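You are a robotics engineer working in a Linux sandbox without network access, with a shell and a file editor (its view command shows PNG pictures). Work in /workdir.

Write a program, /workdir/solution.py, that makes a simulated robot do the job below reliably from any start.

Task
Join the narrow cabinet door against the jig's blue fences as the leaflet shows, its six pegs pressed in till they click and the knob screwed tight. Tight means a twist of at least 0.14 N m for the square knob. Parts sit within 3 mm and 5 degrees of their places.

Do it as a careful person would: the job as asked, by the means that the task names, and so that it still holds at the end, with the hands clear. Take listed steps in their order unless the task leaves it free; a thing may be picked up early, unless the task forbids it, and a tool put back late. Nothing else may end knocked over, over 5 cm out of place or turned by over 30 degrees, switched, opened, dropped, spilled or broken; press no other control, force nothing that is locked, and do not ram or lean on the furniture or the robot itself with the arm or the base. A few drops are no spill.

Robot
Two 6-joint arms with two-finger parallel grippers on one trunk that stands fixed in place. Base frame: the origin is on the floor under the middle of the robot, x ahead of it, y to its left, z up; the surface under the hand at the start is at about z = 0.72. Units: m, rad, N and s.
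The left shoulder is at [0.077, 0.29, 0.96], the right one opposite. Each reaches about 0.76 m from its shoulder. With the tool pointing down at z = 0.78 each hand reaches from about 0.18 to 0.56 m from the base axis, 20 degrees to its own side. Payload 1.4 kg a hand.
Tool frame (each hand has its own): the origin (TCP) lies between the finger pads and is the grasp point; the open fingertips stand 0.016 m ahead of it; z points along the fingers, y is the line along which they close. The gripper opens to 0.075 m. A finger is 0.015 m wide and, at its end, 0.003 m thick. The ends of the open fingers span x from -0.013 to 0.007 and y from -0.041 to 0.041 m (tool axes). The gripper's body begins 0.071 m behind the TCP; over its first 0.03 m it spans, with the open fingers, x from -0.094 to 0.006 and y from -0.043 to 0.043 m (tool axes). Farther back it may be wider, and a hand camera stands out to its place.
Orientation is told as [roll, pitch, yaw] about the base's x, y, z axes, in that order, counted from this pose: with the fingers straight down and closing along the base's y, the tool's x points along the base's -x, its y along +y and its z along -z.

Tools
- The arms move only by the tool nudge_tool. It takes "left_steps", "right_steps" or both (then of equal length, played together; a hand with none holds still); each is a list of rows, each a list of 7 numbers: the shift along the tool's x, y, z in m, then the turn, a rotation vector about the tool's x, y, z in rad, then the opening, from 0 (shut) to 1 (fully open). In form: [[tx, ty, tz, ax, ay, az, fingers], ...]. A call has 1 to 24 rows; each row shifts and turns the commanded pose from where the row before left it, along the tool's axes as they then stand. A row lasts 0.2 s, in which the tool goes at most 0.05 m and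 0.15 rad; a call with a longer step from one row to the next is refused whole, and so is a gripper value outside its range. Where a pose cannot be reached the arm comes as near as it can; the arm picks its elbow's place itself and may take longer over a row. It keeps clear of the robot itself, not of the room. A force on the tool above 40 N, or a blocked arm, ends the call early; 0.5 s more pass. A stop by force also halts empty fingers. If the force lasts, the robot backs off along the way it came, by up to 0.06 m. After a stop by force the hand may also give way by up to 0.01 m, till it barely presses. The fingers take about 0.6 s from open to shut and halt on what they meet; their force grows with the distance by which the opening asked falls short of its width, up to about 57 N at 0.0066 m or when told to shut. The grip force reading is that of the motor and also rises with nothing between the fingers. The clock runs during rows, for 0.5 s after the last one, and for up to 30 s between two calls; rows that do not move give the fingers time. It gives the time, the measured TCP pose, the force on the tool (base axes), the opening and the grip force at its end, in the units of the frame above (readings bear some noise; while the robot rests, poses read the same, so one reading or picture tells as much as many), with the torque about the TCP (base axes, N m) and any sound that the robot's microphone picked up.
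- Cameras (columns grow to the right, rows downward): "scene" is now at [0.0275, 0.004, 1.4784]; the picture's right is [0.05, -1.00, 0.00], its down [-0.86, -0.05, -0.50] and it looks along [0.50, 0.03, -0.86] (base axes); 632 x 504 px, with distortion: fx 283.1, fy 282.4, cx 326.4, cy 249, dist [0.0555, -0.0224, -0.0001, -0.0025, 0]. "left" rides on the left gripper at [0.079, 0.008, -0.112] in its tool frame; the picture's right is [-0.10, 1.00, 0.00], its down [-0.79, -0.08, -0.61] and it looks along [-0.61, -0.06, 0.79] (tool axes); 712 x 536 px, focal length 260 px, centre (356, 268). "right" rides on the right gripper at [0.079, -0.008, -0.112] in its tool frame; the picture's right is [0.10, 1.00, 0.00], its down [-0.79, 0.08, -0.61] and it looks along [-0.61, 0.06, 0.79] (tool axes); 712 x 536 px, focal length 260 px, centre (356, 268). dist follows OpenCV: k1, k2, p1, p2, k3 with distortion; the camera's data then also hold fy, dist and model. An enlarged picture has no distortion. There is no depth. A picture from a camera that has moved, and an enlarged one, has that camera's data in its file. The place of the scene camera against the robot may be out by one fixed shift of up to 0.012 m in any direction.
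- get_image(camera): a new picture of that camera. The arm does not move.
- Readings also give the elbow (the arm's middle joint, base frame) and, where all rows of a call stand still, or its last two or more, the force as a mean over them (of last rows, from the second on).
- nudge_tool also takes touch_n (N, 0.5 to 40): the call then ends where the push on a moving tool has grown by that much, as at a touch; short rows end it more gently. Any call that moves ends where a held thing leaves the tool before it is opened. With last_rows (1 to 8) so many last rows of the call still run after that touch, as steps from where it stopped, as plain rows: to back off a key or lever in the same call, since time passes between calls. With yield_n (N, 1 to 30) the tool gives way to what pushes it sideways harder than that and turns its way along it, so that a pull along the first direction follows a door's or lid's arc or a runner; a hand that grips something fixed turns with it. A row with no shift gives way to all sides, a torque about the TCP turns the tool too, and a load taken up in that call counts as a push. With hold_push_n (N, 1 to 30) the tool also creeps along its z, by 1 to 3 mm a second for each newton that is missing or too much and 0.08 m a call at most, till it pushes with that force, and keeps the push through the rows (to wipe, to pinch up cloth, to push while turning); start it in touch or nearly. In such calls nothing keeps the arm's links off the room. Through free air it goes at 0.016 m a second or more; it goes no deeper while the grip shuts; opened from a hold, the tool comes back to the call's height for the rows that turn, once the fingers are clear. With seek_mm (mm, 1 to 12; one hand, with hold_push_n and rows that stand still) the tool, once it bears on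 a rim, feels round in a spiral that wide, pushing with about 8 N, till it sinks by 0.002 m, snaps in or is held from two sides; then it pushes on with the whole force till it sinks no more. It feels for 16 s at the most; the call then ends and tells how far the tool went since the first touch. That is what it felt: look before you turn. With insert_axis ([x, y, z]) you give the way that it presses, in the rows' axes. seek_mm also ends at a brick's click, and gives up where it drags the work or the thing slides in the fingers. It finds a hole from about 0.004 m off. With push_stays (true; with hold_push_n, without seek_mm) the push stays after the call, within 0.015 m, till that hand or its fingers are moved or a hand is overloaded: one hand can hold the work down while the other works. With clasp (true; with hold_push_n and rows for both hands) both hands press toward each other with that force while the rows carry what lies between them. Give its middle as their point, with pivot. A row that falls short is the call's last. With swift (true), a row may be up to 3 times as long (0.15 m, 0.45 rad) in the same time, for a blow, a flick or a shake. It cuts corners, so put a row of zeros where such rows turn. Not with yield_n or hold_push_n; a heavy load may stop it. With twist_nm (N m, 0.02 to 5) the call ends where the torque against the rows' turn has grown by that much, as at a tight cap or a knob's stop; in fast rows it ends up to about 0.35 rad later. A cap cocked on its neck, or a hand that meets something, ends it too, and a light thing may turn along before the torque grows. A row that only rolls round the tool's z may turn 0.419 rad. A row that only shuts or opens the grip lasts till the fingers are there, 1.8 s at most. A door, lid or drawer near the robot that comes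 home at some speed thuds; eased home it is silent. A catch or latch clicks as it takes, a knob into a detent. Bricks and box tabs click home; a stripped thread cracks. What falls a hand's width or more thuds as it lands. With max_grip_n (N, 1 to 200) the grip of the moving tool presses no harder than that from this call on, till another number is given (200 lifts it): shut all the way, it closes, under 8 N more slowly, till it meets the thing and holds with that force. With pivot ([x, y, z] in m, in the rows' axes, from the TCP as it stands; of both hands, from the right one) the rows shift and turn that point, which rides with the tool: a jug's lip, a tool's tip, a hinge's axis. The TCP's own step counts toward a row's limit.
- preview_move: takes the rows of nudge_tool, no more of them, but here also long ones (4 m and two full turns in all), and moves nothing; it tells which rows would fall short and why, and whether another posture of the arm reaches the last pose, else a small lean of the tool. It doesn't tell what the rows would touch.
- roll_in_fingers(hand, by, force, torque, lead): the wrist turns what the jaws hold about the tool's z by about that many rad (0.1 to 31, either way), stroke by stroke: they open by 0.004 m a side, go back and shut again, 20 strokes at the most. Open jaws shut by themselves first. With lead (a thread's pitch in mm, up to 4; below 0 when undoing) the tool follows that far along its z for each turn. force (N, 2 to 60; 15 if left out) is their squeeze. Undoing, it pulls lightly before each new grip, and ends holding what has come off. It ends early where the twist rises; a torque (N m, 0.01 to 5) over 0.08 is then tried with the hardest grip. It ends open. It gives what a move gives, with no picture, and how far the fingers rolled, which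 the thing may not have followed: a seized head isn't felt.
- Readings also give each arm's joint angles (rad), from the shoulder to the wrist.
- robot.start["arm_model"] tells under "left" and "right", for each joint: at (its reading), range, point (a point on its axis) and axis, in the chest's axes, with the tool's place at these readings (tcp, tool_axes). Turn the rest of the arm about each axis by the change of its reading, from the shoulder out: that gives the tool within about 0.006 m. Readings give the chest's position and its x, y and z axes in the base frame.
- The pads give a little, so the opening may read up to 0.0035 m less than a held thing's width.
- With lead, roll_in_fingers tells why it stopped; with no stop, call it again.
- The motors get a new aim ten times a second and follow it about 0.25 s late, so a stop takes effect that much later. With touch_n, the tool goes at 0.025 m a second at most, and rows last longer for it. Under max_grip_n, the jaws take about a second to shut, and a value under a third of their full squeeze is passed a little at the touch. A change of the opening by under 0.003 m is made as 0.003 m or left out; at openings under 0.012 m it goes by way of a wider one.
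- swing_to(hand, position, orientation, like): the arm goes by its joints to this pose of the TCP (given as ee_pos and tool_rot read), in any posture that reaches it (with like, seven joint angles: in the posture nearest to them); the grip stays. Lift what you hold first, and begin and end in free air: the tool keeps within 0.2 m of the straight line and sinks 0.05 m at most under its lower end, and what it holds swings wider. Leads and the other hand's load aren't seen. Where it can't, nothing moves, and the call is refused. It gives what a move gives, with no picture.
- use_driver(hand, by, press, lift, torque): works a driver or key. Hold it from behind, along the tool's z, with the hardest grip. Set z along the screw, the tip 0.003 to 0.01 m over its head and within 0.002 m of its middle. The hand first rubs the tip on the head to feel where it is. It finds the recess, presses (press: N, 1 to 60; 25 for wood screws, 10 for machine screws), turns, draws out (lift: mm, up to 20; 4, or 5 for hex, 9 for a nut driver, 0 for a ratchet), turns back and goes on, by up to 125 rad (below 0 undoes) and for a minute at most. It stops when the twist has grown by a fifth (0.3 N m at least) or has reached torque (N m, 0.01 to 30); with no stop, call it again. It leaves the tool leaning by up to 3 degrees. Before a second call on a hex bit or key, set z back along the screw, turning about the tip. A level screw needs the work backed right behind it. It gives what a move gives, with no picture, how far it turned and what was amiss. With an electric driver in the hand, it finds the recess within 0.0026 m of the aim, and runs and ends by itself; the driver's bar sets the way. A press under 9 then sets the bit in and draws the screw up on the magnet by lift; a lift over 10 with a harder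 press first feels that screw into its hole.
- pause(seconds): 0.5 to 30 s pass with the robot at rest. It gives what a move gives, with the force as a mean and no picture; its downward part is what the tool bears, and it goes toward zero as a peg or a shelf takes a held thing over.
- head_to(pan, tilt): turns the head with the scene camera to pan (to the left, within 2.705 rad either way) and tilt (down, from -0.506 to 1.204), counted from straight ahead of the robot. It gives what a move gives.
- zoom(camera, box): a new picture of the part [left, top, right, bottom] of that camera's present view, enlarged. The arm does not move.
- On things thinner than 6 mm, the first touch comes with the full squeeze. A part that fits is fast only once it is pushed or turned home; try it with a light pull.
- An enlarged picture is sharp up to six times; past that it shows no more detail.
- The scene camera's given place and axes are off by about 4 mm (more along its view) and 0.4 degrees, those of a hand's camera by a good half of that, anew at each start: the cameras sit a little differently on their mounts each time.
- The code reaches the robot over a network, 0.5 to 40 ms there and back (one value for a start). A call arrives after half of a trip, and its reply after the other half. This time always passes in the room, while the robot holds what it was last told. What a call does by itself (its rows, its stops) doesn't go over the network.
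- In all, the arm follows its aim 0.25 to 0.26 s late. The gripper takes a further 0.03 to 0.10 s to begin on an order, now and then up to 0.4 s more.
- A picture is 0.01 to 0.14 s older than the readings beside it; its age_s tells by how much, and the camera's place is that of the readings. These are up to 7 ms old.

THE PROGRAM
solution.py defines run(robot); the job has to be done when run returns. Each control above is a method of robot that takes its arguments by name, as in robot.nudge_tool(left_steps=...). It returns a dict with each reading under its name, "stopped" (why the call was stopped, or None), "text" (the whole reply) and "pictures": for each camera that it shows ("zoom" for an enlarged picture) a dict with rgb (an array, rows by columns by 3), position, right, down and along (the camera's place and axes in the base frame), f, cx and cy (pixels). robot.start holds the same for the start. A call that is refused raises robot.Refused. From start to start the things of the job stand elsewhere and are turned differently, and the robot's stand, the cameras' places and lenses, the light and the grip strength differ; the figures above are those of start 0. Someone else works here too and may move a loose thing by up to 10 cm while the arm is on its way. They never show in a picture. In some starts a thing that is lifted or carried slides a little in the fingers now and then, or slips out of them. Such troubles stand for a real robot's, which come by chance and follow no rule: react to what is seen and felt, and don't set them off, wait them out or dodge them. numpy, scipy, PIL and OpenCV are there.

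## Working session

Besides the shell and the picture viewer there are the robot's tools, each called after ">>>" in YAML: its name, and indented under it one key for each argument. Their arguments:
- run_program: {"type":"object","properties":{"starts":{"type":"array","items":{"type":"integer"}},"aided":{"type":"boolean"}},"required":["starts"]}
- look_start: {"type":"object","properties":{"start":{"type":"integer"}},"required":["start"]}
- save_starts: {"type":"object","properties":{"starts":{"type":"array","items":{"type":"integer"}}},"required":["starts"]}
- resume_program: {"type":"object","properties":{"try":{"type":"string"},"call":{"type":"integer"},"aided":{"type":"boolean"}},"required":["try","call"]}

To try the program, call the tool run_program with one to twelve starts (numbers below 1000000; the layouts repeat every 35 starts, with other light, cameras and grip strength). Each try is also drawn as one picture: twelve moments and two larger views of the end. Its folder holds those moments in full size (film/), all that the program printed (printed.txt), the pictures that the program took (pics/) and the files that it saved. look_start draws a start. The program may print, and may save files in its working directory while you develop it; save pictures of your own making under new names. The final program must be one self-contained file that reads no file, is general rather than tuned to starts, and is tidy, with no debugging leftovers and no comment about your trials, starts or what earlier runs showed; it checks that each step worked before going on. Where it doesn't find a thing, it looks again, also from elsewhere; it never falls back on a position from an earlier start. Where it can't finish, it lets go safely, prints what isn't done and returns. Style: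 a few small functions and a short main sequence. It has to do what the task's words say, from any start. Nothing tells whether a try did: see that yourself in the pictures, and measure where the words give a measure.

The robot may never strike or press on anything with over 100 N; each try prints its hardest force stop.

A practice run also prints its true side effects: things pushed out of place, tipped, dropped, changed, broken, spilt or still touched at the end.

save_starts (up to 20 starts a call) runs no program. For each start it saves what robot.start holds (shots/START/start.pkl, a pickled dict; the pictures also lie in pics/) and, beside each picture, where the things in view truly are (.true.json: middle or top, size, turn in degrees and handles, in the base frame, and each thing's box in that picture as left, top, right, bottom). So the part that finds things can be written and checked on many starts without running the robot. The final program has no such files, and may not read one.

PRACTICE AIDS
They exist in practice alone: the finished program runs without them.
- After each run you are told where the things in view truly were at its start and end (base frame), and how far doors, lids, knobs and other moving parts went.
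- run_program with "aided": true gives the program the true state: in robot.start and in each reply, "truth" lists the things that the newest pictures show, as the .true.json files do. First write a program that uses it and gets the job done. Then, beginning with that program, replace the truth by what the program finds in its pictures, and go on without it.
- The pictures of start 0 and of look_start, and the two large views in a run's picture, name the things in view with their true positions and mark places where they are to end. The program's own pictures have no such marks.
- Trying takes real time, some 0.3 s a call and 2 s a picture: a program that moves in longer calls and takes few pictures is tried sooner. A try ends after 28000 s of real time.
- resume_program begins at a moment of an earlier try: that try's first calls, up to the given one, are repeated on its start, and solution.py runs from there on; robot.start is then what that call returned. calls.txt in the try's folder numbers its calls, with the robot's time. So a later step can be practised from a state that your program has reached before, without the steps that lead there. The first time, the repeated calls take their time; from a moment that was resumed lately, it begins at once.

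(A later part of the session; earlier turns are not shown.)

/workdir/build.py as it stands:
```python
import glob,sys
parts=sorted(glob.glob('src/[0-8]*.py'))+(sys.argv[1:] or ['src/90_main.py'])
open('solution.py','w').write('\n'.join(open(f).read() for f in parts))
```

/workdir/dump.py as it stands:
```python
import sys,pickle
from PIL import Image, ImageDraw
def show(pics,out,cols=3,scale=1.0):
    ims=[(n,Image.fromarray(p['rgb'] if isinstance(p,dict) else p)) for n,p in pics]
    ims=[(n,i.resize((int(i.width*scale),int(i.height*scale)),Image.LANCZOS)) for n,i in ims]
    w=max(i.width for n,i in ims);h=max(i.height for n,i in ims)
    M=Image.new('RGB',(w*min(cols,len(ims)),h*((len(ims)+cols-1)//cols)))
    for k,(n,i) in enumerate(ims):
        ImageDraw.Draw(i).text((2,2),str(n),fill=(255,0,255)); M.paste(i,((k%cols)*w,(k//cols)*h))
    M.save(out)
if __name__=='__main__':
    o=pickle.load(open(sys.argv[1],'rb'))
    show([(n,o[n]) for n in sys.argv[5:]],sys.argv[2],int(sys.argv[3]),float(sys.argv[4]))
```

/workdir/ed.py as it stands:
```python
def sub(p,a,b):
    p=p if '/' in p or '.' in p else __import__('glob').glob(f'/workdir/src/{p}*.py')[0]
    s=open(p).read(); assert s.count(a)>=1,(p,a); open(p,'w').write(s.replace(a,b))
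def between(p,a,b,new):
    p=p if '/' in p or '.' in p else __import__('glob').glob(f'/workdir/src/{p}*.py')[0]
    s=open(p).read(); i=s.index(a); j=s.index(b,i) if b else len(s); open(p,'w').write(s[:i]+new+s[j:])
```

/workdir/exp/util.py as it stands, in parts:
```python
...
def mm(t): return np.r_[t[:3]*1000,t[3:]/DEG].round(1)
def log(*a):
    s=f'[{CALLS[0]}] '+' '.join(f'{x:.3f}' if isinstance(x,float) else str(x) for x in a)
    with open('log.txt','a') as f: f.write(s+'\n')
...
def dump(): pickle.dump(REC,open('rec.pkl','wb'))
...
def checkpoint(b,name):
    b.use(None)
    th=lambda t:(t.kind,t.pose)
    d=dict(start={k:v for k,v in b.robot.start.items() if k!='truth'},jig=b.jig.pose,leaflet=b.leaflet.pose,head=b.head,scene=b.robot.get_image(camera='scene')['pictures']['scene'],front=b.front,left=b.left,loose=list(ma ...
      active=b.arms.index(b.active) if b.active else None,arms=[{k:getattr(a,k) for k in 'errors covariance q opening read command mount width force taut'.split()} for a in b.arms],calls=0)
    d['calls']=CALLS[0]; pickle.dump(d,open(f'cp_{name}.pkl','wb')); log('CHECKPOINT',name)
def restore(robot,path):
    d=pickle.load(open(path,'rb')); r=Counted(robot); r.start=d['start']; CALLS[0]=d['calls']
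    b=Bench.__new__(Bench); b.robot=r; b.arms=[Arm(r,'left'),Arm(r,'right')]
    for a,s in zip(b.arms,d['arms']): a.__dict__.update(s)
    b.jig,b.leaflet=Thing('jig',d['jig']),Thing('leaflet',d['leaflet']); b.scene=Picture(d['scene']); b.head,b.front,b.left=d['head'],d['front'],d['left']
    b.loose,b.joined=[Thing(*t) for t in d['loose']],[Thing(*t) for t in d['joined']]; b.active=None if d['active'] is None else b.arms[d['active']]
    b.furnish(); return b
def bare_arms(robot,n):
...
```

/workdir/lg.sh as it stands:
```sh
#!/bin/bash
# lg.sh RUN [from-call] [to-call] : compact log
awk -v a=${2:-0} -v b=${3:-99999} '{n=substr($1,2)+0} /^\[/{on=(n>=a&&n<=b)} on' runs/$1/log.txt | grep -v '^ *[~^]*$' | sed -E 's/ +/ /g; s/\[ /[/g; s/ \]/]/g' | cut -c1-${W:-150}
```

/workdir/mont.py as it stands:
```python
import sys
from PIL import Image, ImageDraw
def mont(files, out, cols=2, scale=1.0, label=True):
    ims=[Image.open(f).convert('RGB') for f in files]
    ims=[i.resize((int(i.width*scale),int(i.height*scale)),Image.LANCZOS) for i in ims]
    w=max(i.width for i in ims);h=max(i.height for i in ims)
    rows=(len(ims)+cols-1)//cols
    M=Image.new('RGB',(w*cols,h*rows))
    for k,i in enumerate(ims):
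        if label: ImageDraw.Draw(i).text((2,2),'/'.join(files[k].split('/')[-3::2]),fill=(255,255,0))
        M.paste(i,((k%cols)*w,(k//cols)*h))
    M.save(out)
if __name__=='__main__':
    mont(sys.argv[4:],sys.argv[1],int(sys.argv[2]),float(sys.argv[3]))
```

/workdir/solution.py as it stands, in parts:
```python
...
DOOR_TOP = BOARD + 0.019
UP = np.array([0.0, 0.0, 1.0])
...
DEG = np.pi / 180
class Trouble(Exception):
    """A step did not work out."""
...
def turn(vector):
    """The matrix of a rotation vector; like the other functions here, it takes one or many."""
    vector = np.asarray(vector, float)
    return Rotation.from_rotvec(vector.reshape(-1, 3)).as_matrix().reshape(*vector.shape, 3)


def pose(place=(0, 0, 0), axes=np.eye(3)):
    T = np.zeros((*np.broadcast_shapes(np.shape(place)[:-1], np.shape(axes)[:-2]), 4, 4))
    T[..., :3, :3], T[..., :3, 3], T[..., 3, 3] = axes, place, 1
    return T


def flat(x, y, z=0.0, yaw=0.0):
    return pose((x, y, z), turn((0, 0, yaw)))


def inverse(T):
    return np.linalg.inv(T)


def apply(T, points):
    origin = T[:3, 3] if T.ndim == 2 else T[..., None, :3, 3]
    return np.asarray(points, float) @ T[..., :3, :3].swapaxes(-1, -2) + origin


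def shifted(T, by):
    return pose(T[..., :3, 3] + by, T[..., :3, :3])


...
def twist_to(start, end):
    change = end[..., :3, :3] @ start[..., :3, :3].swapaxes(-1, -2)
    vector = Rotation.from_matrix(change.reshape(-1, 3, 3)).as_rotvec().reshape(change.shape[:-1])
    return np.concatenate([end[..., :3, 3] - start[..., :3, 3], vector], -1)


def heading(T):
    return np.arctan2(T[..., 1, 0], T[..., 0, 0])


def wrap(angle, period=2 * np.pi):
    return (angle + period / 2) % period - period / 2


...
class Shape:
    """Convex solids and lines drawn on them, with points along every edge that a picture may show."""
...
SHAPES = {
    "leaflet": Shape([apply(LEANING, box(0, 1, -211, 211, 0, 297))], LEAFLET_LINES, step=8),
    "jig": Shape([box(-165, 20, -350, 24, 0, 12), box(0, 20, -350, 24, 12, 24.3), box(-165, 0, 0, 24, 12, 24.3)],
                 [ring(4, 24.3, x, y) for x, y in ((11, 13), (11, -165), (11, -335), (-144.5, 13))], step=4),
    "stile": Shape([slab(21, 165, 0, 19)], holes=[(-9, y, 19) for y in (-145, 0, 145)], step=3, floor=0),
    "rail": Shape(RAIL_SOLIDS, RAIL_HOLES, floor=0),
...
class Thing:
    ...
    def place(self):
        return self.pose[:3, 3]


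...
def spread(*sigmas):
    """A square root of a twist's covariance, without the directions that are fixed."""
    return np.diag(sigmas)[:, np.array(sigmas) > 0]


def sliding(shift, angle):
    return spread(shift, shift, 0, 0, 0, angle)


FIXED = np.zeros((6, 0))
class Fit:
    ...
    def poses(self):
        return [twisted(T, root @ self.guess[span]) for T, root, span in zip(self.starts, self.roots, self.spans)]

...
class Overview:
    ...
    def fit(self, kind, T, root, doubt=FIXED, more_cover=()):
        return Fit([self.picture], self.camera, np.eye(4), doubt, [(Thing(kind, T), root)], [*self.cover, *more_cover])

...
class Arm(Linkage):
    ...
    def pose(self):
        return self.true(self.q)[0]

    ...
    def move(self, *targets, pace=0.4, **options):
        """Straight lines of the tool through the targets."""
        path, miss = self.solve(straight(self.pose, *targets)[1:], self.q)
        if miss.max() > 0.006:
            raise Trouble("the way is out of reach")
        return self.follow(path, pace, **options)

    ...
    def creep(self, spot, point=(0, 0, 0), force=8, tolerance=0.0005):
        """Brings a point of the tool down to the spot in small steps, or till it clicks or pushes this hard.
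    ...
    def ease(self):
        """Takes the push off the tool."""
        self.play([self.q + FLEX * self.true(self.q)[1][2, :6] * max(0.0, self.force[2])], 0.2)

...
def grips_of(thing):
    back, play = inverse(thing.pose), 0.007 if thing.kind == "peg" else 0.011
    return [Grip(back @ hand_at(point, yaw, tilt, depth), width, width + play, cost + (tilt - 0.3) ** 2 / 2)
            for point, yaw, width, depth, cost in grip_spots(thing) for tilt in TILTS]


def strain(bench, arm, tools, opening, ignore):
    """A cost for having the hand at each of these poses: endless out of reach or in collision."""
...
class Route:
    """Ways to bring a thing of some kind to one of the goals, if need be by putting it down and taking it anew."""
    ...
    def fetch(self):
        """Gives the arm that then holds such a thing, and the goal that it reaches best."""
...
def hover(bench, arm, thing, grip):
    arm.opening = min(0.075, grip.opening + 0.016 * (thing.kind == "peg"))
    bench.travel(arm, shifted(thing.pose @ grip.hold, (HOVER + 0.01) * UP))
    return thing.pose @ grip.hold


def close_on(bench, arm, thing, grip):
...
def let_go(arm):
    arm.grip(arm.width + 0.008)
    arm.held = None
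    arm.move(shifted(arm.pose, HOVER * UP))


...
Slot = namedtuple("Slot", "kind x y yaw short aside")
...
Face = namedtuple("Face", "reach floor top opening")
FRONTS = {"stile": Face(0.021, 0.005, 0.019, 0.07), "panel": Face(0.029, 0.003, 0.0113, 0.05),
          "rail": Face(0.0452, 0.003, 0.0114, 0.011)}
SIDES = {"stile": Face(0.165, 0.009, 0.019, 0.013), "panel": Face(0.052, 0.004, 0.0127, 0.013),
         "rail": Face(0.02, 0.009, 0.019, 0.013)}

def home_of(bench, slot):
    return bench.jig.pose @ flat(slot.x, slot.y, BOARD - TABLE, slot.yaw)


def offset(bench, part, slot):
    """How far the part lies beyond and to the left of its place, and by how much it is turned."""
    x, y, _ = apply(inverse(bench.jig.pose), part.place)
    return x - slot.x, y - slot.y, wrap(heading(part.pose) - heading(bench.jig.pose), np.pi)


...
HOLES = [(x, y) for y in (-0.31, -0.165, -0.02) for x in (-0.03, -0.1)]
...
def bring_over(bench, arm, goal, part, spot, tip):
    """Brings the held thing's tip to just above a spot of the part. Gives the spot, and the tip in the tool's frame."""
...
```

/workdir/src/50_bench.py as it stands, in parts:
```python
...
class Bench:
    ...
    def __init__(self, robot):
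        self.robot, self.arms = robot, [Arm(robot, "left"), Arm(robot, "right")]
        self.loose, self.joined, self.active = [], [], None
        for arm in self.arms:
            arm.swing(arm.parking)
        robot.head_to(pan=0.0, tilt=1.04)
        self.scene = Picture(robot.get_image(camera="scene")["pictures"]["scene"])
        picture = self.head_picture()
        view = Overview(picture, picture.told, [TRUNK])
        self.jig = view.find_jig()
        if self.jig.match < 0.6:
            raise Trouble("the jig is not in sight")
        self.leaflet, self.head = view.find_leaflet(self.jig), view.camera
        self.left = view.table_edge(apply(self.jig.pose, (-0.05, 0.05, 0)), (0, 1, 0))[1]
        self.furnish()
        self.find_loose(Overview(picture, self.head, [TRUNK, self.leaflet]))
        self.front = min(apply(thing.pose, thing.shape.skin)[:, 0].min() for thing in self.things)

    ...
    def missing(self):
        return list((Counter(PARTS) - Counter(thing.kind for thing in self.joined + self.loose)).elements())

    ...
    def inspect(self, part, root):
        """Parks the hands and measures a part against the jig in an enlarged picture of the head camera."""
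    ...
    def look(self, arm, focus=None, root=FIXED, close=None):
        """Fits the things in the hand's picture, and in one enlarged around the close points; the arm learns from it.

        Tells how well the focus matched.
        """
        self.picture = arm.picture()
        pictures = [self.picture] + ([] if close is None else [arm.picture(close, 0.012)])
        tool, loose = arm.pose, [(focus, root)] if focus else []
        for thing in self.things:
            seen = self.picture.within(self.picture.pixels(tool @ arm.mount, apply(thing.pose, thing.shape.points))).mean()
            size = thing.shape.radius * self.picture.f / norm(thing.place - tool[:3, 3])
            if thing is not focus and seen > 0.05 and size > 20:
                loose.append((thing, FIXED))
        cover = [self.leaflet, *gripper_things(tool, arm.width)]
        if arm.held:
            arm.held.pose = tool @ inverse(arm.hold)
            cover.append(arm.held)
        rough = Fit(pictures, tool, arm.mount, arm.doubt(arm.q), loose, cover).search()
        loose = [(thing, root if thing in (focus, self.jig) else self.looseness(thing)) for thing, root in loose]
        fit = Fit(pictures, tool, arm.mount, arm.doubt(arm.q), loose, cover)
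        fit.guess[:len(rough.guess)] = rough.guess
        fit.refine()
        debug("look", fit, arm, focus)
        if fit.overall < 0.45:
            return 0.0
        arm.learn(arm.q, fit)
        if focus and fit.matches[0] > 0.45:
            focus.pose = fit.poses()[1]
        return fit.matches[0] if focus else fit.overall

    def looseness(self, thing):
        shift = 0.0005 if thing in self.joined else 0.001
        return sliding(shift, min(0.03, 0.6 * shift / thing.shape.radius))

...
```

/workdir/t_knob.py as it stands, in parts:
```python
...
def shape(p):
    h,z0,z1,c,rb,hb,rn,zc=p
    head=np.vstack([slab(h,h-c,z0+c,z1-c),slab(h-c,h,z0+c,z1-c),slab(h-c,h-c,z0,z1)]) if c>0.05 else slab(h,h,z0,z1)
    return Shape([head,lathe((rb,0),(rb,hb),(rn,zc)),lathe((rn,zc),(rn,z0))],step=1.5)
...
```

View /workdir/runs/036_start20/film.png

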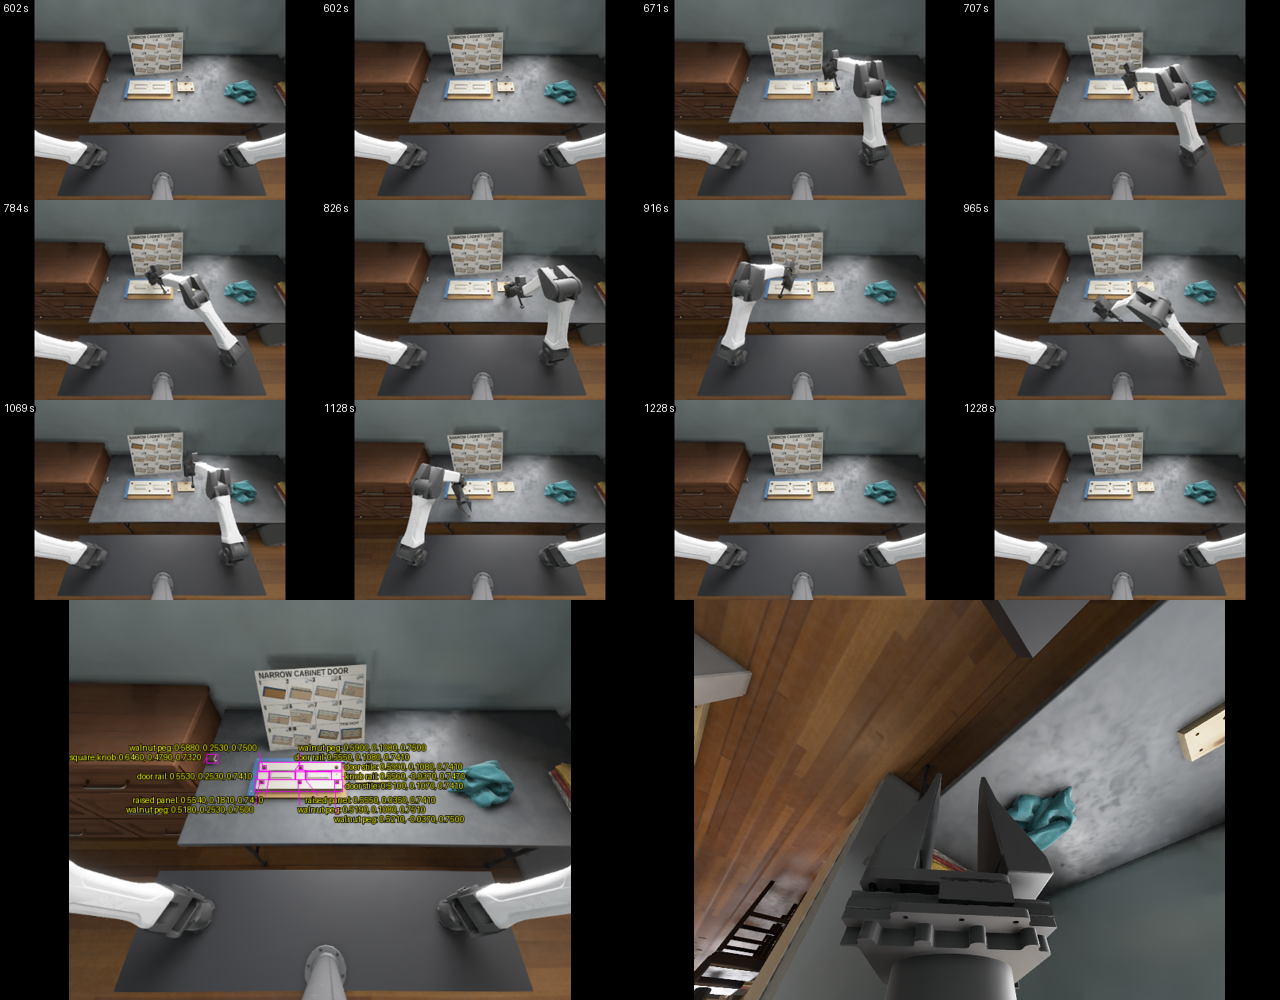

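```bash
cd /workdir; ./lg.sh 035_start20 | grep  "turn\|stroke\|height" | cut -c1-130 | awk 'NR<14 || NR>70' | head -60
```

```text
[486] height 4.358 [0.5 -0.6 -7.6 -0.1 -0.5 -119.5]
[486] stroke right 7 50.247
[491] height 4.088 [-0. 1.4 -7.9 0.1 0.5 -119.4]
[499] turn 59 off [-0.7 -0.3 -0.4 -0.4 -0. -0.5] [-1.2 -1.5 -0.1] [0.01, -0.03, 0.06] w 0.029 None
[500] turn 104 off [-0.4 -0.8 -0.4 -0.1 0.2 -0.2] [-2.6 -3.1 -1.1] [0.0, -0.01, 0.03] w 0.029 None
[502] stroke right 5 29.701
[505] height 3.485 [0.4 1.3 -8.5 0.3 -0.4 135.9]
[516] turn 74 off [-0.4 -0.8 0.2 -0.1 0.2 -0.1] [-2.4 -3.2 -0.1] [0.01, 0.01, 0.03] w 0.029 None
[518] stroke right 7 49.659
[521] height 3.513 [0. 1.7 -8.5 0.4 -0.2 61.9]
[530] turn 59 off [-0.4 -0.1 0.1 -0.3 -0.1 -0.4] [-1.6 -2.3 1.2] [-0.06, -0.03, 0.04] w 0.029 None
[531] turn 104 off [-0.4 -0.7 0.1 -0.3 0.2 -0.4] [-2.5 -3.2 0.5] [0.02, 0.02, 0.03] w 0.029 None
[533] stroke right 6 44.740
[782] turn 45 off [-1.7 0.5 1.3 -0.3 0.4 -0.1] [-1.6 -1.8 -0.4] [0.02, -0.04, 0.08] w 0.029 None
[783] turn 90 off [-1.6 0.5 1. -0. 0.2 -0.1] [-3.6 -2.5 0.1] [-0.05, -0.03, 0.05] w 0.029 None
[785] stroke right 6 29.203
[788] height 1.575 [-4.1 -0. -10.4 -0.1 -0.1 56.7]
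[796] turn 45 off [-2.7 0.6 0.4 -0. 0.5 0.] [-2.1 -1.9 -2.] [0.03, -0.05, 0.06] w 0.029 None
[797] turn 89 off [-2.8 0.3 0.7 0. 0.8 -0.2] [-3.6 -3.2 -2.7] [0.01, -0.02, 0.05] w 0.029 None
[799] stroke right 6 30.102
[802] height -0.163 [-5. 0.7 -12.2 -0.4 0.2 -32.7]
[811] turn 45 off [-3.1 -0.2 0.3 -0.2 0.5 -0.] [-1.6 -1.8 -2.2] [-0.04, -0.07, 0.05] w 0.029 None
[812] turn 89 off [-4. -1.4 1.1 -0.1 0.6 -0.2] [-2.1 -3.1 -3.1] [-0.02, 0.0, 0.03] w 0.029 None
[814] stroke right 6 29.880
[817] height -0.291 [-8.4 0.1 -12.3 1.3 1.2 -123.2]
[826] turn 45 off [-4.8 -0.6 0.4 -0.4 0.8 -0.2] [0.5 2.1 0.8] [0.0, -0.03, 0.02] w 0.029 None
[827] turn 89 off [-3.8 -0.5 1.4 -0.3 0.8 -0.4] [-3.1 -3.2 -2.7] [-0.05, 0.01, 0.03] w 0.029 None
[829] stroke right 6 29.611
[832] height -0.324 [-11.2 -0.2 -12.3 -0.8 -0.6 148.6]
[848] turn 45 off [-5.5 -1.1 0.5 -0.4 0.8 -0.1] [-0.2 0.2 -2.2] [-0.04, -0.02, 0.06] w 0.029 None
[849] turn 89 off [-4.4 -0.9 -0.2 -0.5 1. -0.5] [-2.1 -1.8 -2.2] [-0.02, -0.02, 0.08] w 0.029 None
[851] stroke right 7 50.469
[854] height 0.065 [-14.2 -0.5 -11.9 0.6 0.2 58.9]
[863] turn 59 off [-3.9 -0.2 0.9 -0.4 0.4 -0.5] [-1.4 -1.6 -1.2] [-0.01, -0.04, 0.05] w 0.029 None
[864] turn 104 off [-3.1 -0. 1.3 -0.1 0.7 -0.7] [-1.8 -3.3 -1.8] [-0.04, -0.03, 0.01] w 0.029 None
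[866] stroke right 6 49.403
[869] height 0.419 [-16.5 -1. -11.6 0.2 0.8 -45.6]
[881] turn 44 off [-3.3 0.2 0.5 -0.3 0.3 -0.3] [-1.1 -1.8 -1.3] [-0.04, -0.02, 0.05] w 0.029 None
[883] turn 66 off [-2.9 -0.5 1. -0.9 0.7 -1.2] [0.6 0.8 0.6] [0.05, -0.07, -0.04] w 0.029 stopped in row 9 (right hand): the torqu
```

```bash
cd /workdir; cat > /tmp/p1.py <<'EOF'
exec(open('ed.py').read())
sub('50','''        if focus and fit.matches[0] > 0.45:
            focus.pose = fit.poses()[1]
''','''        for thing, T, match in zip(fit.things, fit.poses()[1:], fit.matches):
            if match > 0.45 and (thing is focus or thing.kind == "door"):
                thing.pose = T
''')
sub('50','''                loose.append((thing, FIXED))
''','''                loose.append((thing, sliding(0.002, 0.008) if thing.kind == "door" else FIXED))
''')
sub('50','''(thing, root if thing in (focus, self.jig) else self.looseness(thing))''','''(thing, root if root.size or thing is self.jig else self.looseness(thing))''')
sub('70','''FRONTS = {"stile": Face(0.021, 0.005, 0.019, 0.07), "panel": Face(0.029, 0.003, 0.0113, 0.05),
          "rail": Face(0.0452, 0.003, 0.0114, 0.011)}''','''FRONTS = {"stile": Face(0.021, 0.005, 0.019, 0.07), "panel": Face(0.029, 0.003, 0.0113, 0.05),
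          "rail": Face(0.0452, 0.003, 0.0114, 0.011), "door": Face(0.065, 0.005, 0.019, 0.07)}''')
sub('70','''         "rail": Face(0.02, 0.009, 0.019, 0.013)}''','''         "rail": Face(0.02, 0.009, 0.019, 0.013), "door": Face(0.165, 0.009, 0.019, 0.013)}''')
EOF
python /tmp/p1.py
cat > src/85_knob.py <<'EOF'

# ---------------------------------------------------------------- the knob

DOOR = Slot("door", -0.065, -0.165, 0, (), 0)
STUD = np.array([0, -0.145, 0.019])
STUD_HEIGHT = 0.012
STEP = 15 * DEG


def as_door(bench):
    """From here on the pegged parts are one thing."""
    solids = [apply(flat(slot.x - DOOR.x, slot.y - DOOR.y), solid) * 1000
              for slot in SLOTS for k, solid in enumerate(SHAPES[slot.kind].solids) if k != (0 if slot.kind == "panel" else 1)]
    solids += [(SHAPES["peg"].solids[0] + (x - DOOR.x, y - DOOR.y, 0.024)) * 1000 for x, y in HOLES]
    bench.placed += [thing.kind for thing in bench.joined]
    bench.joined = [Thing("door", home_of(bench, DOOR), Shape(solids, step=3, floor=0))]
    return bench.joined[0]


def about(place, angle):
    """A clockwise turn about the upright through this place."""
    return flat(*place, -angle) @ pose(-place)


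def sweep(bench, arm, knob, tool):
    """Through how many steps the hand can turn the knob from this pose on, and at what strain."""
    costs = strain(bench, arm, np.array([about(knob.place, k * STEP) @ tool for k in range(13)]), 0.055, [knob])
    count = int(np.argmax(np.r_[costs, np.inf] > 7)) - 1
    return count, costs[:count + 1].mean() if count > 0 else np.inf


def best_stroke(bench, knob):
    """The arm, grip and number of steps of the longest easy turn."""
    grips = [grip._replace(opening=0.055) for grip in grips_of(knob) if grip.cost < 10 and grip.hold[2, 0] <= 1e-6]
    options = [(arm, grip, *sweep(bench, arm, knob, knob.pose @ grip.hold)) for arm in bench.arms for grip in grips]
    return max(options, key=lambda o: min(o[2], 7) + 0.2 * o[2] - 0.3 * o[3] + 3 * o[1].hold[2, 0] + (o[0] is bench.active))[:3]


def knob_height(bench, arm, knob, door):
    """How far the knob's foot stands off the door."""
    knob.pose = flat(*apply(door.pose, STUD)[:2], knob.place[2], heading(knob.pose))
    if bench.look(arm, knob, spread(0.0015, 0.0015, 0.002, 0.01, 0.01, 0.1), apply(knob.pose, knob.shape.points)) < 0.45:
        raise Trouble("the knob is not on its stud")
    return knob.place[2] - DOOR_TOP


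def set_knob(bench, door):
    """Fetches the knob and lets it down over the stud."""
    top = STUD + STUD_HEIGHT * UP
    arm, goal = Route(bench, "knob", [flat(*apply(door.pose, top), k * STEP) for k in range(24)]).fetch()
    knob = arm.held
    top, foot = bring_over(bench, arm, goal, door, top, np.zeros(3))
    arm.creep(top - STUD_HEIGHT * UP, foot, 4)
    knob.pose = flat(*top - 0.0075 * UP, heading(arm.pose @ inverse(arm.hold)))
    arm.ease()
    let_go(arm)
    return arm, knob
EOF
sed -i 's/self.loose, self.joined, self.active = \[\], \[\], None/self.loose, self.joined, self.placed, self.active = [], [], [], None/; s/Counter(thing.kind for thing in self.joined + self.loose))/Counter(self.placed + [thing.kind for thing in self.joined + self.loose]))/' src/50_bench.py
sed -i "s/    b.furnish(); return b/    b.placed=d.get('placed',[]); b.furnish(); return b/" exp/util.py
cat > exp/e12.py <<'EOF'
def stroke(bench,arm,knob,door,steps):
    start=arm.pose; c=knob.place
    back=(apply(home_of(bench,DOOR),STUD)-apply(door.pose,STUD))*(1,1,0)
    ok=arm.move(*[shifted(about(c,k*STEP)@start,back*k/steps) for k in range(1,steps+1)],pace=0.4,twist_nm=0.12)
    a=-wrap(heading(arm.pose)-heading(start))
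    r=arm.stopped or arm.reply
    log('  turn',round(a/DEG),'back',back*1000,'off',mm(twist_to(about(c,a)@start,arm.pose)),r[arm.side+'_ft_force'],r[arm.side+'_moment'],'w',arm.width,r['stopped'])
    knob.pose=about(c,a)@knob.pose
    return ok
def run(robot):
    try:
        b=restore(robot,'/workdir/runs/036_start20/cp_pegs.pkl')
        door=as_door(b); b.inspect(door,sliding(0.002,0.005)); log('door',np.array(offset(b,door,DOOR))*1000)
        arm,knob=set_knob(b,door); log('height',knob_height(b,arm,knob,door)*1000)
        for k in range(32):
            arm,grip,n=best_stroke(b,knob); log('stroke',arm.side,n,np.arcsin(-grip.hold[2,0])/DEG)
            hover(b,arm,knob,grip); h=knob_height(b,arm,knob,door); log('height',h*1000,'door',np.array(offset(b,door,DOOR))*1000,'knob',(knob.place-apply(door.pose,STUD))*1000,heading(knob.pose)/DEG)
            close_on(b,arm,knob,grip); ok=stroke(b,arm,knob,door,n)
            let_go(arm)
            if not ok: break
        log('height',knob_height(b,arm,knob,door)*1000,heading(knob.pose)/DEG)
        b.inspect(door,sliding(0.002,0.005)); log('door',np.array(offset(b,door,DOOR))*1000)
        pickle.dump(dict(knob=knob.pose,door=door.pose),open('knob.pkl','wb'))
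        b.joined=[]; checkpoint(b,'knob')
    except Exception as e:
        log(traceback.format_exc()); print('FAILED',repr(e))
    dump()
EOF
python build.py exp/util.py exp/e12.py; python - <<'EOF'
import solution as s, pickle, time, numpy as np
class R: pass
r=R(); r.start=None; r.Refused=Exception
b=s.restore(r,'/workdir/runs/036_start20/cp_pegs.pkl')
t=time.time(); d=s.as_door(b); print(time.time()-t, len(d.shape.points), len(d.shape.solids), b.missing())
k=s.Thing('knob',s.flat(*s.apply(d.pose,s.STUD),0.3)); t=time.time(); a,g,n=s.best_stroke(b,k); print(a.side,n,time.time()-t)
EOF
```

```text
0.04989504814147949 3100 16 []
left 7 1.172837734222412
```

>>> resume_program:
  try: "036_start20"
  call: 601

```text
start 20: the program ran to its end; ended at 820 s after 55 calls; force stops 1, the hardest at 60 N; side effects: none; picture: runs/037_start20/film.png
truly, at the start (base frame, m): door stile middle [0.412, 0.113, 0.729], turned -91.0 degrees; door stile middle [0.339, 0.1, 0.729], turned 94.0 degrees; door rail middle [0.525, 0.454, 0.729], turned -93.0 degrees; door rail middle [0.659, 0.377, 0.729], turned 144.0 degrees; knob rail middle [0.407, 0.398, 0.735], turned -125.0 degrees; raised panel middle [0.566, -0.322, 0.729], turned 42.0 degrees; raised panel middle [0.428, -0.269, 0.729], turned -43.0 degrees; walnut peg middle [0.452, -0.114, 0.727], turned -171.0 degrees; walnut peg middle [0.513, -0.181, 0.727], turned 109.0 degrees; walnut peg middle [0.55, -0.226, 0.737], turned -90.0 degrees; walnut peg middle [0.655, -0.116, 0.727], turned -154.0 degrees; walnut peg middle [0.6, -0.18, 0.737], turned -90.0 degrees; walnut peg middle [0.692, -0.203, 0.727], turned 99.0 degrees; square knob middle [0.646, 0.479, 0.732], turned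 -8.0 degrees; peg holder middle [0.575, -0.18, 0.729], turned -90.0 degrees
truly, at the end (base frame, m): door stile middle [0.603, 0.11, 0.741], turned -90.0 degrees; door stile middle [0.515, 0.11, 0.741], turned 90.0 degrees; door rail middle [0.559, 0.11, 0.741], turned -90.0 degrees; door rail middle [0.56, 0.255, 0.741], turned 90.0 degrees; knob rail middle [0.558, -0.035, 0.747], turned -90.0 degrees; raised panel middle [0.559, 0.038, 0.741], turned 90.0 degrees; raised panel middle [0.56, 0.183, 0.741], turned -90.0 degrees; walnut peg middle [0.452, -0.114, 0.727], turned -171.0 degrees; walnut peg middle [0.518, -0.183, 0.727], turned -52.0 degrees; walnut peg middle [0.593, -0.035, 0.75], turned -75.0 degrees; walnut peg middle [0.655, -0.116, 0.727], turned -154.0 degrees; walnut peg middle [0.523, -0.035, 0.754], turned -75.0 degrees; walnut peg middle [0.692, -0.203, 0.727], turned 99.0 degrees; square knob middle [0.558, -0.035, 0.768], turned -120.0 degrees; peg holder middle [0.577, -0.18, 0.729], turned -89.0 degrees; leaflet middle [0.825, 0.054, 0.853], turned -83.0 degrees
truly, parts that move: right hall chest top drawer slides from 0 (shut) to 250 (open) mm: 0 at the start, 0 to 0 on the way, 0 at the end
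FAILED Trouble('the hand was stopped on its way')
```

```bash
cd /workdir; tail -3 runs/036_start20/calls.txt | cut -c1-200; head -2 runs/036_start20/calls.txt | cut -c1-200; ls runs | tail -2; ./lg.sh $(ls runs | tail -1) | grep -v " press \| look \| shift \|stroke" | cut -c1-150 | awk 'NR<16 || NR%4<2' | head -60
```

```text
1044 1226.7 s nudge_tool
1045 1228.4 s swing_to
1046 1228.4 s get_image
1 1.2 s swing_to
2 3.0 s swing_to
036_start20
037_start20
[1047] o1 inspect door 0.70 0.77 [-0.3 -0.1 0.4]
[1047] door [-0.42 -0.52 0.69]
[1047] plan knob left 18.387 18.305
[1055] grasp left knob [0.65 0.48 0.72] tilt 50 miss [-0.3 0.2 0.6 -0.2 -0.1 0.2] [0.9 -0.6 0.6]
[1058] o3 hold knob 0.93 w29.2 [-0.4 0.3 0. 0.7 -0.9 0.2]
[1062] o5 hold knob 0.93 w29.2 [-0.1 0.1 0.1 0.4 -0.3 0.4]
[1097] height 4.030
[1100] > stopped in row 3 (right hand): the force on the tool passed its limit at 60 N (the readings are from after the stop); the commanded pose is n
[1101] Traceback (most recent call last):
 File "solution.py", line 1804, in run
 hover(b,arm,knob,grip); h=knob_height(b,arm,knob,door); log('height',h*1000,'door',np.array(offset(b,door,DOOR))*1000,'knob',(knob.place-apply(door.p
 File "solution.py", line 1347, in hover
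 bench.travel(arm, shifted(thing.pose @ grip.hold, (HOVER + 0.01) * UP))
 File "solution.py", line 1060, in travel
 raise Trouble("the hand was stopped on its way")
<run_path>.Trouble: the hand was stopped on its way
```

>>> resume_program:
  try: "036_start20"
  call: 1046

```text
start 20: the program ran to its end; ended at 1283 s after 50 calls; force stops 0; side effects: none; picture: runs/038_start20/film.png
truly, at the start (base frame, m): door stile middle [0.412, 0.113, 0.729], turned -91.0 degrees; door stile middle [0.339, 0.1, 0.729], turned 94.0 degrees; door rail middle [0.525, 0.454, 0.729], turned -93.0 degrees; door rail middle [0.659, 0.377, 0.729], turned 144.0 degrees; knob rail middle [0.407, 0.398, 0.735], turned -125.0 degrees; raised panel middle [0.566, -0.322, 0.729], turned 42.0 degrees; raised panel middle [0.428, -0.269, 0.729], turned -43.0 degrees; walnut peg middle [0.452, -0.114, 0.727], turned -171.0 degrees; walnut peg middle [0.513, -0.181, 0.727], turned 109.0 degrees; walnut peg middle [0.55, -0.226, 0.737], turned -90.0 degrees; walnut peg middle [0.655, -0.116, 0.727], turned -154.0 degrees; walnut peg middle [0.6, -0.18, 0.737], turned -90.0 degrees; walnut peg middle [0.692, -0.203, 0.727], turned 99.0 degrees; square knob middle [0.646, 0.479, 0.732], turned -8.0 degrees; peg holder middle [0.575, -0.18, 0.729], turned -90.0 degrees
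truly, at the end (base frame, m): door stile middle [0.6, 0.108, 0.741], turned -89.0 degrees; door stile middle [0.511, 0.108, 0.741], turned 91.0 degrees; knob rail middle [0.558, -0.037, 0.747], turned -90.0 degrees; raised panel middle [0.557, 0.035, 0.741], turned 90.0 degrees; walnut peg middle [0.594, -0.037, 0.75], turned -74.0 degrees; walnut peg middle [0.522, -0.037, 0.754], turned -74.0 degrees; square knob middle [0.583, -0.097, 0.732], turned 177.0 degrees; peg holder middle [0.577, -0.181, 0.729], turned -90.0 degrees; leaflet middle [0.825, 0.054, 0.853], turned -83.0 degrees
truly, parts that move: right hall chest top drawer slides from 0 (shut) to 250 (open) mm: 0 at the start, 0 to 0 on the way, 0 at the end
FAILED Trouble('the knob is not on its stud')
```

```bash
cd /workdir; ./lg.sh $(ls runs | tail -1) | grep -v " press \| look \| shift \|stroke\|grasp" | cut -c1-150 | awk 'NR<14 || NR%6<2 || NR>48' | head -60
```

```text
[1047] o1 inspect door 0.78 0.83 [-0.2 -0. 0.2]
[1047] door [-5.44 -2.61 14.24]
[1047] plan knob left 18.387 18.305
[1064] o3 hold knob 0.72 w29.5 [-3.8 0.2 -3.2 0.1 4.8 -0.3]
[1068] o5 hold knob 0.62 w29.5 [0.2 -0. 1.1 0.1 2.1 -0.1]
[1096] Traceback (most recent call last):
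 File "solution.py", line 1801, in run
 arm,knob=set_knob(b,door); log('height',knob_height(b,arm,knob,door)*1000)
 File "solution.py", line 1677, in knob_height
 raise Trouble("the knob is not on its stud")
<run_path>.Trouble: the knob is not on its stud
```

```bash
cd /workdir; ./lg.sh 038_start20 | cut -c1-150 | head -60; cd runs/038_start20; ls *.jpg; python ../../mont.py /tmp/m.png 2 0.45 o001*.jpg o003*.jpg o005*.jpg o006*.jpg o007*.jpg
```

```text
[1047] o1 inspect door 0.78 0.83 [-0.2 -0. 0.2]
[1047] door [-5.44 -2.61 14.24]
[1047] plan knob left 18.387 18.305
[1049] o2 look left 0.79 arm [-0.1 -0.4 0.7 -0. 0. -0.] knob 0.79 [0.5 2.7 -0.2]
[1051] press [2. -0.4 -4.1] flex [0. 0. 0.] [-3.4 -0.6 0.9] 
[1052] press [1.7 -0.2 -2.7] flex [0.1 0.1 0.2] [0.4 -0.6 1.4] 
[1053] press [2.3 0.1 1.] flex [0. 0. 0.] [-0.2 -0.6 0.7] 
[1054] press [2.4 0.3 2.6] flex [0. 0. 0.] [-3.8 -0.5 0.6] 
[1055] press [2.4 0.3 2.6] flex [0. 0. 0.] [-3.8 -0.5 1.] 
[1056] press [0.6 0.3 1.7] flex [0. 0. 0.] [-3.4 -0.1 0.8] 
[1057] press [-2.4 -0.4 0.4] flex [0. 0. 0.] [-2.2 0.4 1.1] 
[1058] press [-2.1 -0.3 -0.1] flex [0. 0. 0.] [0. 0.2 0.] 
[1059] press [-1.2 -0.2 1.1] flex [0. 0. 0.] [1.8 0.3 -0.6] 
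[1060] press [3.4 0.3 4.6] flex [0. 0. 0.] [1.5 0.1 -1.1] 
[1061] press [0.1 -0. 0.9] flex [0. 0. 0.] [-1.4 0.7 -0.2] 
[1061] grasp left knob [0.65 0.48 0.72] tilt 50 miss [-0.1 0. -0.9 0. 0.3 -0.1] [-1.4 0.7 -0.2]
[1064] o3 hold knob 0.72 w29.5 [-3.8 0.2 -3.2 0.1 4.8 -0.3]
[1067] o4 look left 0.75 arm [0.3 1.2 0.4 0. 0. -0.] door 0.72 [1.1 0.1 -0.1]
[1068] o5 hold knob 0.62 w29.5 [0.2 -0. 1.1 0.1 2.1 -0.1]
[1069] press [4. -2.8 -2.] flex [0. 0. 0.] [0. -0.3 0.9] 
[1070] press [4.3 -3.3 2.9] flex [0. 0. 0.] [0. 1.1 -0.3] 
[1071] press [4.1 -3. 2.7] flex [0. 0. 0.] [-1.4 0.9 0.5] 
[1072] press [2.7 -2.2 3.3] flex [0. 0. 0.] [-2.1 1.4 0.5] 
[1073] press [2. -1.4 2.5] flex [0. 0. 0.] [-2.1 0.5 0.] 
[1074] press [0.7 -0.8 1.] flex [0. 0. 0.] [-2.1 1.3 0.3] 
[1075] press [0. -0. 0.5] flex [0. 0. 0.] [-2. 1.5 0.9] 
[1077] o6 look left 0.75 arm [-0.2 -0.2 0.5 0. 0. -0.] door 0.72 [0. 0.2 -0.]
[1077] press [0.2 0.4 -16.9] flex [0. 0. 0.] [-2. 1.5 0.9] 
[1078] press [0.1 0. -14.8] flex [0. 0. 0.] [-1. 1.2 -0.5] 
[1079] press [0. 0. -14.8] flex [0. 0. 0.] [-1.9 1.5 0.3] 
[1080] press [0. 0.1 -13.] flex [0. 0. 0.] [-1.5 1.5 0.4] 
[1081] press [0.4 -0. -12.1] flex [0. 0. 0.] [-0.3 1.8 -0.6] 
[1082] press [0.8 -0.2 -11.1] flex [0. 0. 0.] [-1.3 1. 0.5] 
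[1083] press [0.7 -0.3 -9.3] flex [0. 0. 0.] [-1.3 1.4 -0.8] 
[1084] press [-1. 0.9 -10.3] flex [0. 0. 0.] [-2.5 1. 0.6] 
[1085] press [-0.9 0.7 -10.1] flex [0. 0. 0.] [-1. -0.3 0.7] 
[1086] press [-0.9 0.3 -9.9] flex [0. 0. 0.] [0.2 1. -0.3] 
[1087] press [-1.9 1.2 -10.3] flex [0.6 -0.4 0.9] [-2. 1.1 2.4] 
[1088] press [-2.5 1.5 -10.8] flex [1.2 -0.8 1.6] [-3. 2.4 3.6] 
[1089] press [-2.6 1.8 -10.9] flex [1.2 -0.8 1.7] [-1.7 0.8 3.7] 
[1090] press [-2.7 1.6 -10.7] flex [1.2 -0.8 1.6] [-2.5 0.9 3.6] 
[1091] press [-2.8 2.1 -11.] flex [1.5 -1. 2.1] [-0.4 0.2 4.3] 
[1096] o7 look left 0.56 arm [-0.8 0.2 -0.4 0. 0.1 -0.] knob 0.21 [0.1 -1.6 2.9]
[1096] Traceback (most recent call last):
 File "solution.py", line 1801, in run
 arm,knob=set_knob(b,door); log('height',knob_height(b,arm,knob,door)*1000)
 File "solution.py", line 1677, in knob_height
 raise Trouble("the knob is not on its stud")
<run_path>.Trouble: the knob is not on its stud
o001_inspect.jpg
o002_look.jpg
o003_hold.jpg
o004_look.jpg
o005_hold.jpg
o006_look.jpg
o007_look.jpg
```

View /tmp/m.png

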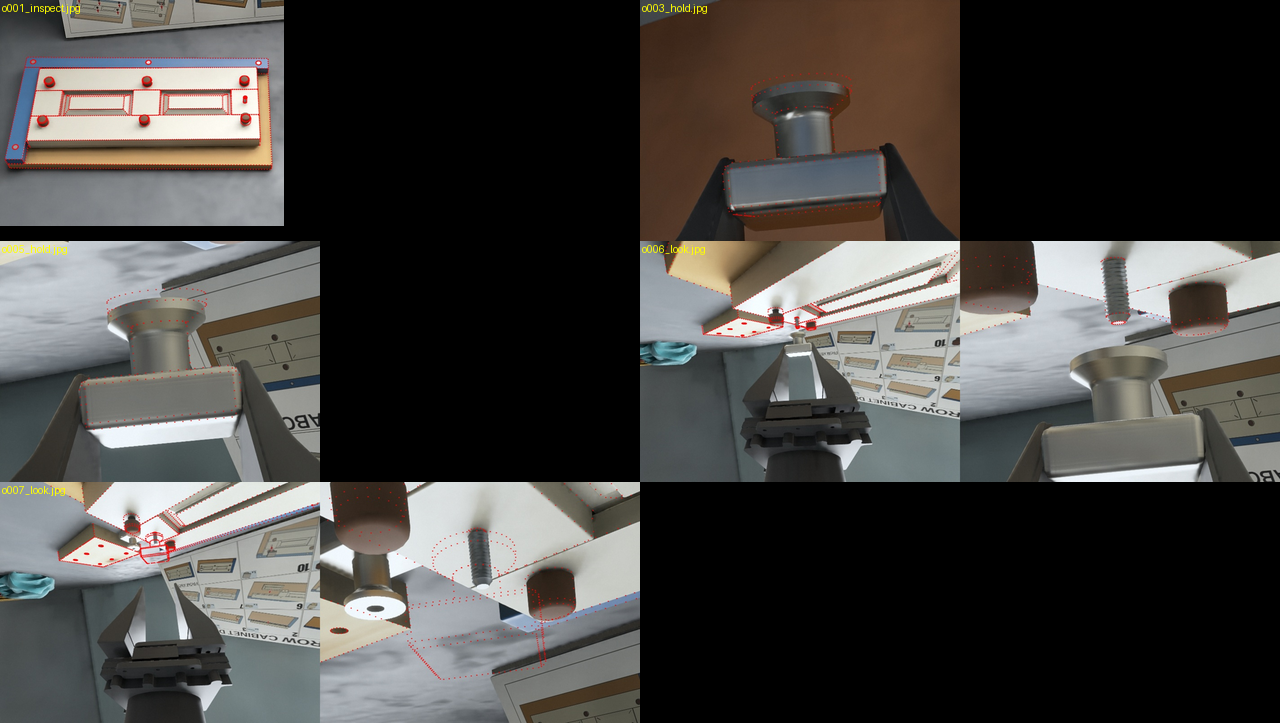

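```bash
cd /workdir; ./lg.sh 036_start20 | grep "stile\|clicked" | cut -c1-110 | head -30; ./lg.sh 036_start20 830 879 | cut -c1-100 | awk 'NR%2'; grep -c "left the tool" runs/*/log.txt | grep -v ":0"
```

```text
[472] o5 look right 0.81 arm [0.6 -0.2 0.9 0.1 -0.1 -0.2] stile 0.89 [-0.2 -0. 0.]
[482] o7 look right 0.86 arm [-0.3 0.5 0.1 -0.1 0. 0.1] stile 0.90 [-0.2 0.3 -0.]
[507] clicked True [2. 1.7 17.2]
[542] o13 look right 0.85 arm [0.5 0.1 -0.4 0.1 -0. -0.] stile 0.89 [0.1 0.2 -0.]
[551] o15 look right 0.85 arm [1. -0.7 0.4 0.1 -0.1 -0.2] stile 0.91 [-0. 0.1 0.]
[576] clicked True [1.6 1. 18.6]
[610] o21 look right 0.86 arm [0.6 -0.3 0. 0.1 0. -0.1] stile 0.90 [0.1 -0.3 -0.1]
[619] o23 look right 0.88 arm [-0.2 0.6 0.3 -0.1 -0.1 0.] stile 0.92 [0.3 0.1 0.]
[645] clicked True [-0.1 -0.7 10.8]
[679] o29 look right 0.76 arm [3.4 0.7 -0.9 -0.1 0.2 0.5] stile 0.86 [-1. -1.5 -0.2]
[686] o31 look right 0.76 arm [1.1 -0. -0.2 -0.1 -0. 0.2] stile 0.86 [0.4 -0.2 0.1]
[721] clicked False [-1.5 -1.5 33.6]
[758] clicked True [1.2 -0.3 14.]
[828] o46 look left 0.77 arm [2.9 2.6 -0.2 -0. 0.1 0.3] stile 0.91 [-1.1 -2. -0.1]
[840] o48 look left 0.74 arm [0.6 0.5 -0.1 -0.1 0.1 0.2] stile 0.94 [0. 0.4 -0.]
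[874] clicked True [8.3 -0.4 16.7]
[972] o60 look left 0.68 arm [-1.1 0.1 0.5 -0.2 -0. 0.2] stile 0.92 [-3.2 -0.6 0.6]
[984] o62 look left 0.68 arm [-0.2 0.2 0.4 -0.1 -0. 0.1] stile 0.83 [0.1 0.3 0.]
[1038] clicked True [3.2 0.7 10.9]
[830] press [2.5 -0.8 -5.2] flex [0. 0. 0.] [-0.6 0.4 1.] 
[832] press [2.9 -0.2 -1.3] flex [0. 0. 0.] [-1. 1.2 0.2] 
[834] press [2.1 0. 0.1] flex [0. 0. 0.] [-1.7 -0.2 0.8] 
[836] press [1.5 -0.2 2.] flex [0. 0. 0.] [-1.5 0.4 0.] 
[838] press [-1. 0.1 -0.2] flex [0. 0. 0.] [-1.1 0.8 0.9] 
[840] press [-1.3 0.1 -9.1] flex [0. 0. 0.] [-1.1 0.8 0.9] 
[842] press [-1.3 0.3 -9.1] flex [0. 0. 0.] [-0.6 -0.4 0.2] 
[844] press [-1.2 -0.1 -9.1] flex [0. 0. 0.] [0.9 -0.1 0.2] 
[846] press [-0.3 0. -7.4] flex [0. 0. 0.] [0.8 0.2 0.5] 
[848] press [1.3 -0.1 -3.6] flex [0. -0. 0.] [-1.8 -0.7 1.1] 
[850] press [-0.3 -0.2 -4.] flex [0.9 -0. 0.9] [-2.3 0.7 2.9] 
[852] press [-1. 0.2 -1.8] flex [0.6 -0. 0.6] [-1. 0.3 2.2] 
[854] press [-2. -0.6 -1.6] flex [1.6 -0.1 1.6] [-1.5 0. 4.2] 
[856] press [-1.6 -0.4 -1.] flex [1.3 -0.1 1.3] [0. -1.4 3.7] 
[858] press [-1.6 0.4 -0.9] flex [2. -0.1 2.] [0.3 0.5 5.1] 
[860] press [-0.9 0.2 2.5] flex [1.9 -0.1 1.9] [1. 0.4 4.8] 
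[861] press [-0.4 0.2 -23.6] flex [2.6 -0.1 2.5] [2.5 -0.5 6.2] 
[863] press [0.9 0.2 -22.5] flex [3.2 -0.1 3.1] [5. -0.7 7.4] 
[865] press [0.8 0.3 -22.2] flex [4.1 -0.2 3.9] [4.9 -0.3 9.2] 
[867] press [0.1 0.9 -22.5] flex [5.7 -0.3 5.5] [3. -0.7 12.5] 
[869] press [0.6 0.3 -21.] flex [7.8 -0.3 7.4] [1.1 0. 16.7] 
[871] press [0.7 -0.1 -19.4] flex [8.5 -0.3 7.9] [4.9 -1.2 18.] 
[873] press [1.6 -0. -16.9] flex [8.3 -0.3 7.7] [7. -0.8 17.8] 
[874] clicked True [8.3 -0.4 16.7]
[879] proud 0.167
[879] plan peg right 34.152 15.080
runs/012_start5/log.txt:1
runs/021_start0/log.txt:1
runs/023_start0/log.txt:1
runs/023_start20/log.txt:2
runs/029_start20/log.txt:1
```

```bash
cd /workdir; cat dev.py; ls runs/038_start20/pics | head -30; cat runs/038_start20/pics/$(ls runs/038_start20/pics | grep json | sed -n 5p)
```

```text
import glob,pickle,sys,time,os
import numpy as np
np.set_printoptions(precision=2,suppress=True,linewidth=200)
for f in sorted(glob.glob('/workdir/src/[0-8]*.py')): exec(compile(open(f).read(),f,'exec'))
from dump import show
def overlay(fit,k=0):
    pic=fit.pictures[k]; im=pic.rgb.copy(); u=fit.project(pic,fit.visible())[0]
    for w in u: cv2.circle(im,(int(w[0]*16),int(w[1]*16)),12,(255,0,0),-1,cv2.LINE_AA,4)
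    return im
KIND={'door stile':('stile',90),'door rail':('rail',90),'knob rail':('knob rail',90),'raised panel':('panel',90),'square knob':('knob',0),'peg holder':('holder',90)}
def from_truth(truth):
    out=[]
    for t in truth:
        if t['name'] in KIND:
            k,a=KIND[t['name']]; out.append(Thing(k,flat(*t['centre'][:2],round(t['foot_top_z'][0],3),(t['yaw']+a)*DEG)))
    return out
def read_pose(r,h): return pose(r[h+'_ee_pos'],Rotation.from_euler('xyz',r[h+'_tool_rot']).as_matrix()@FINGERS_DOWN)
def draw(pic,cam,things,im=None,col=(255,0,0)):
    im=pic.rgb.copy() if im is None else im
    for t in things:
        f=Fit([pic],cam,np.eye(4),FIXED,[(t,FIXED)]); u=f.project(pic,f.visible())[0]
        for w in u: cv2.circle(im,(int(w[0]*16),int(w[1]*16)),10,col,-1,cv2.LINE_AA,4)
        c=pic.pixels(cam,t.place); cv2.putText(im,f'{t.kind} {t.match:.2f}',(int(c[0]),int(c[1])),0,0.45,(255,255,0),1)
    return im
def debug(*a): pass
import json
from PIL import Image
def load(p):
    d=json.load(open(p+'.json')); d['rgb']=np.array(Image.open(p+'.png').convert('RGB')); return Picture(d)
def load_raw(p):
    d=json.load(open(p+'.json')); d['rgb']=np.array(Image.open(p+'.png').convert('RGB')); return d
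def surveys(run):
    """all head mosaics of a run"""
    fs=sorted(glob.glob(f'/workdir/runs/{run}/pics/*.png'),key=lambda f:int(os.path.basename(f).split('_')[0])); out=[]
    for i,f in enumerate(fs):
        if f.endswith('scene.png') and len(fs)>i+6 and all(g.endswith('zoom.png') for g in fs[i+1:i+7]): out.append(mosaic([load_raw(g[:-4]) for g in fs[i+1:i+7]]))
    return out
1111_scene.json
1111_scene.png
1112_zoom.json
1112_zoom.png
1114_left.json
1114_left.png
1129_zoom.json
1129_zoom.png
1132_left.json
1132_left.png
1133_zoom.json
1133_zoom.png
1141_left.json
1141_left.png
1142_zoom.json
1142_zoom.png
1160_left.json
1160_left.png
1161_zoom.json
1161_zoom.png
{"position": [0.4367, 0.0491, 0.8117], "right": [0.5885, 0.7972, 0.1346], "down": [-0.1042, -0.0903, 0.9904], "along": [0.8018, -0.5969, 0.03], "f": 260.1, "cx": 356.0, "cy": 268.0, "age_s": 0.088}
```

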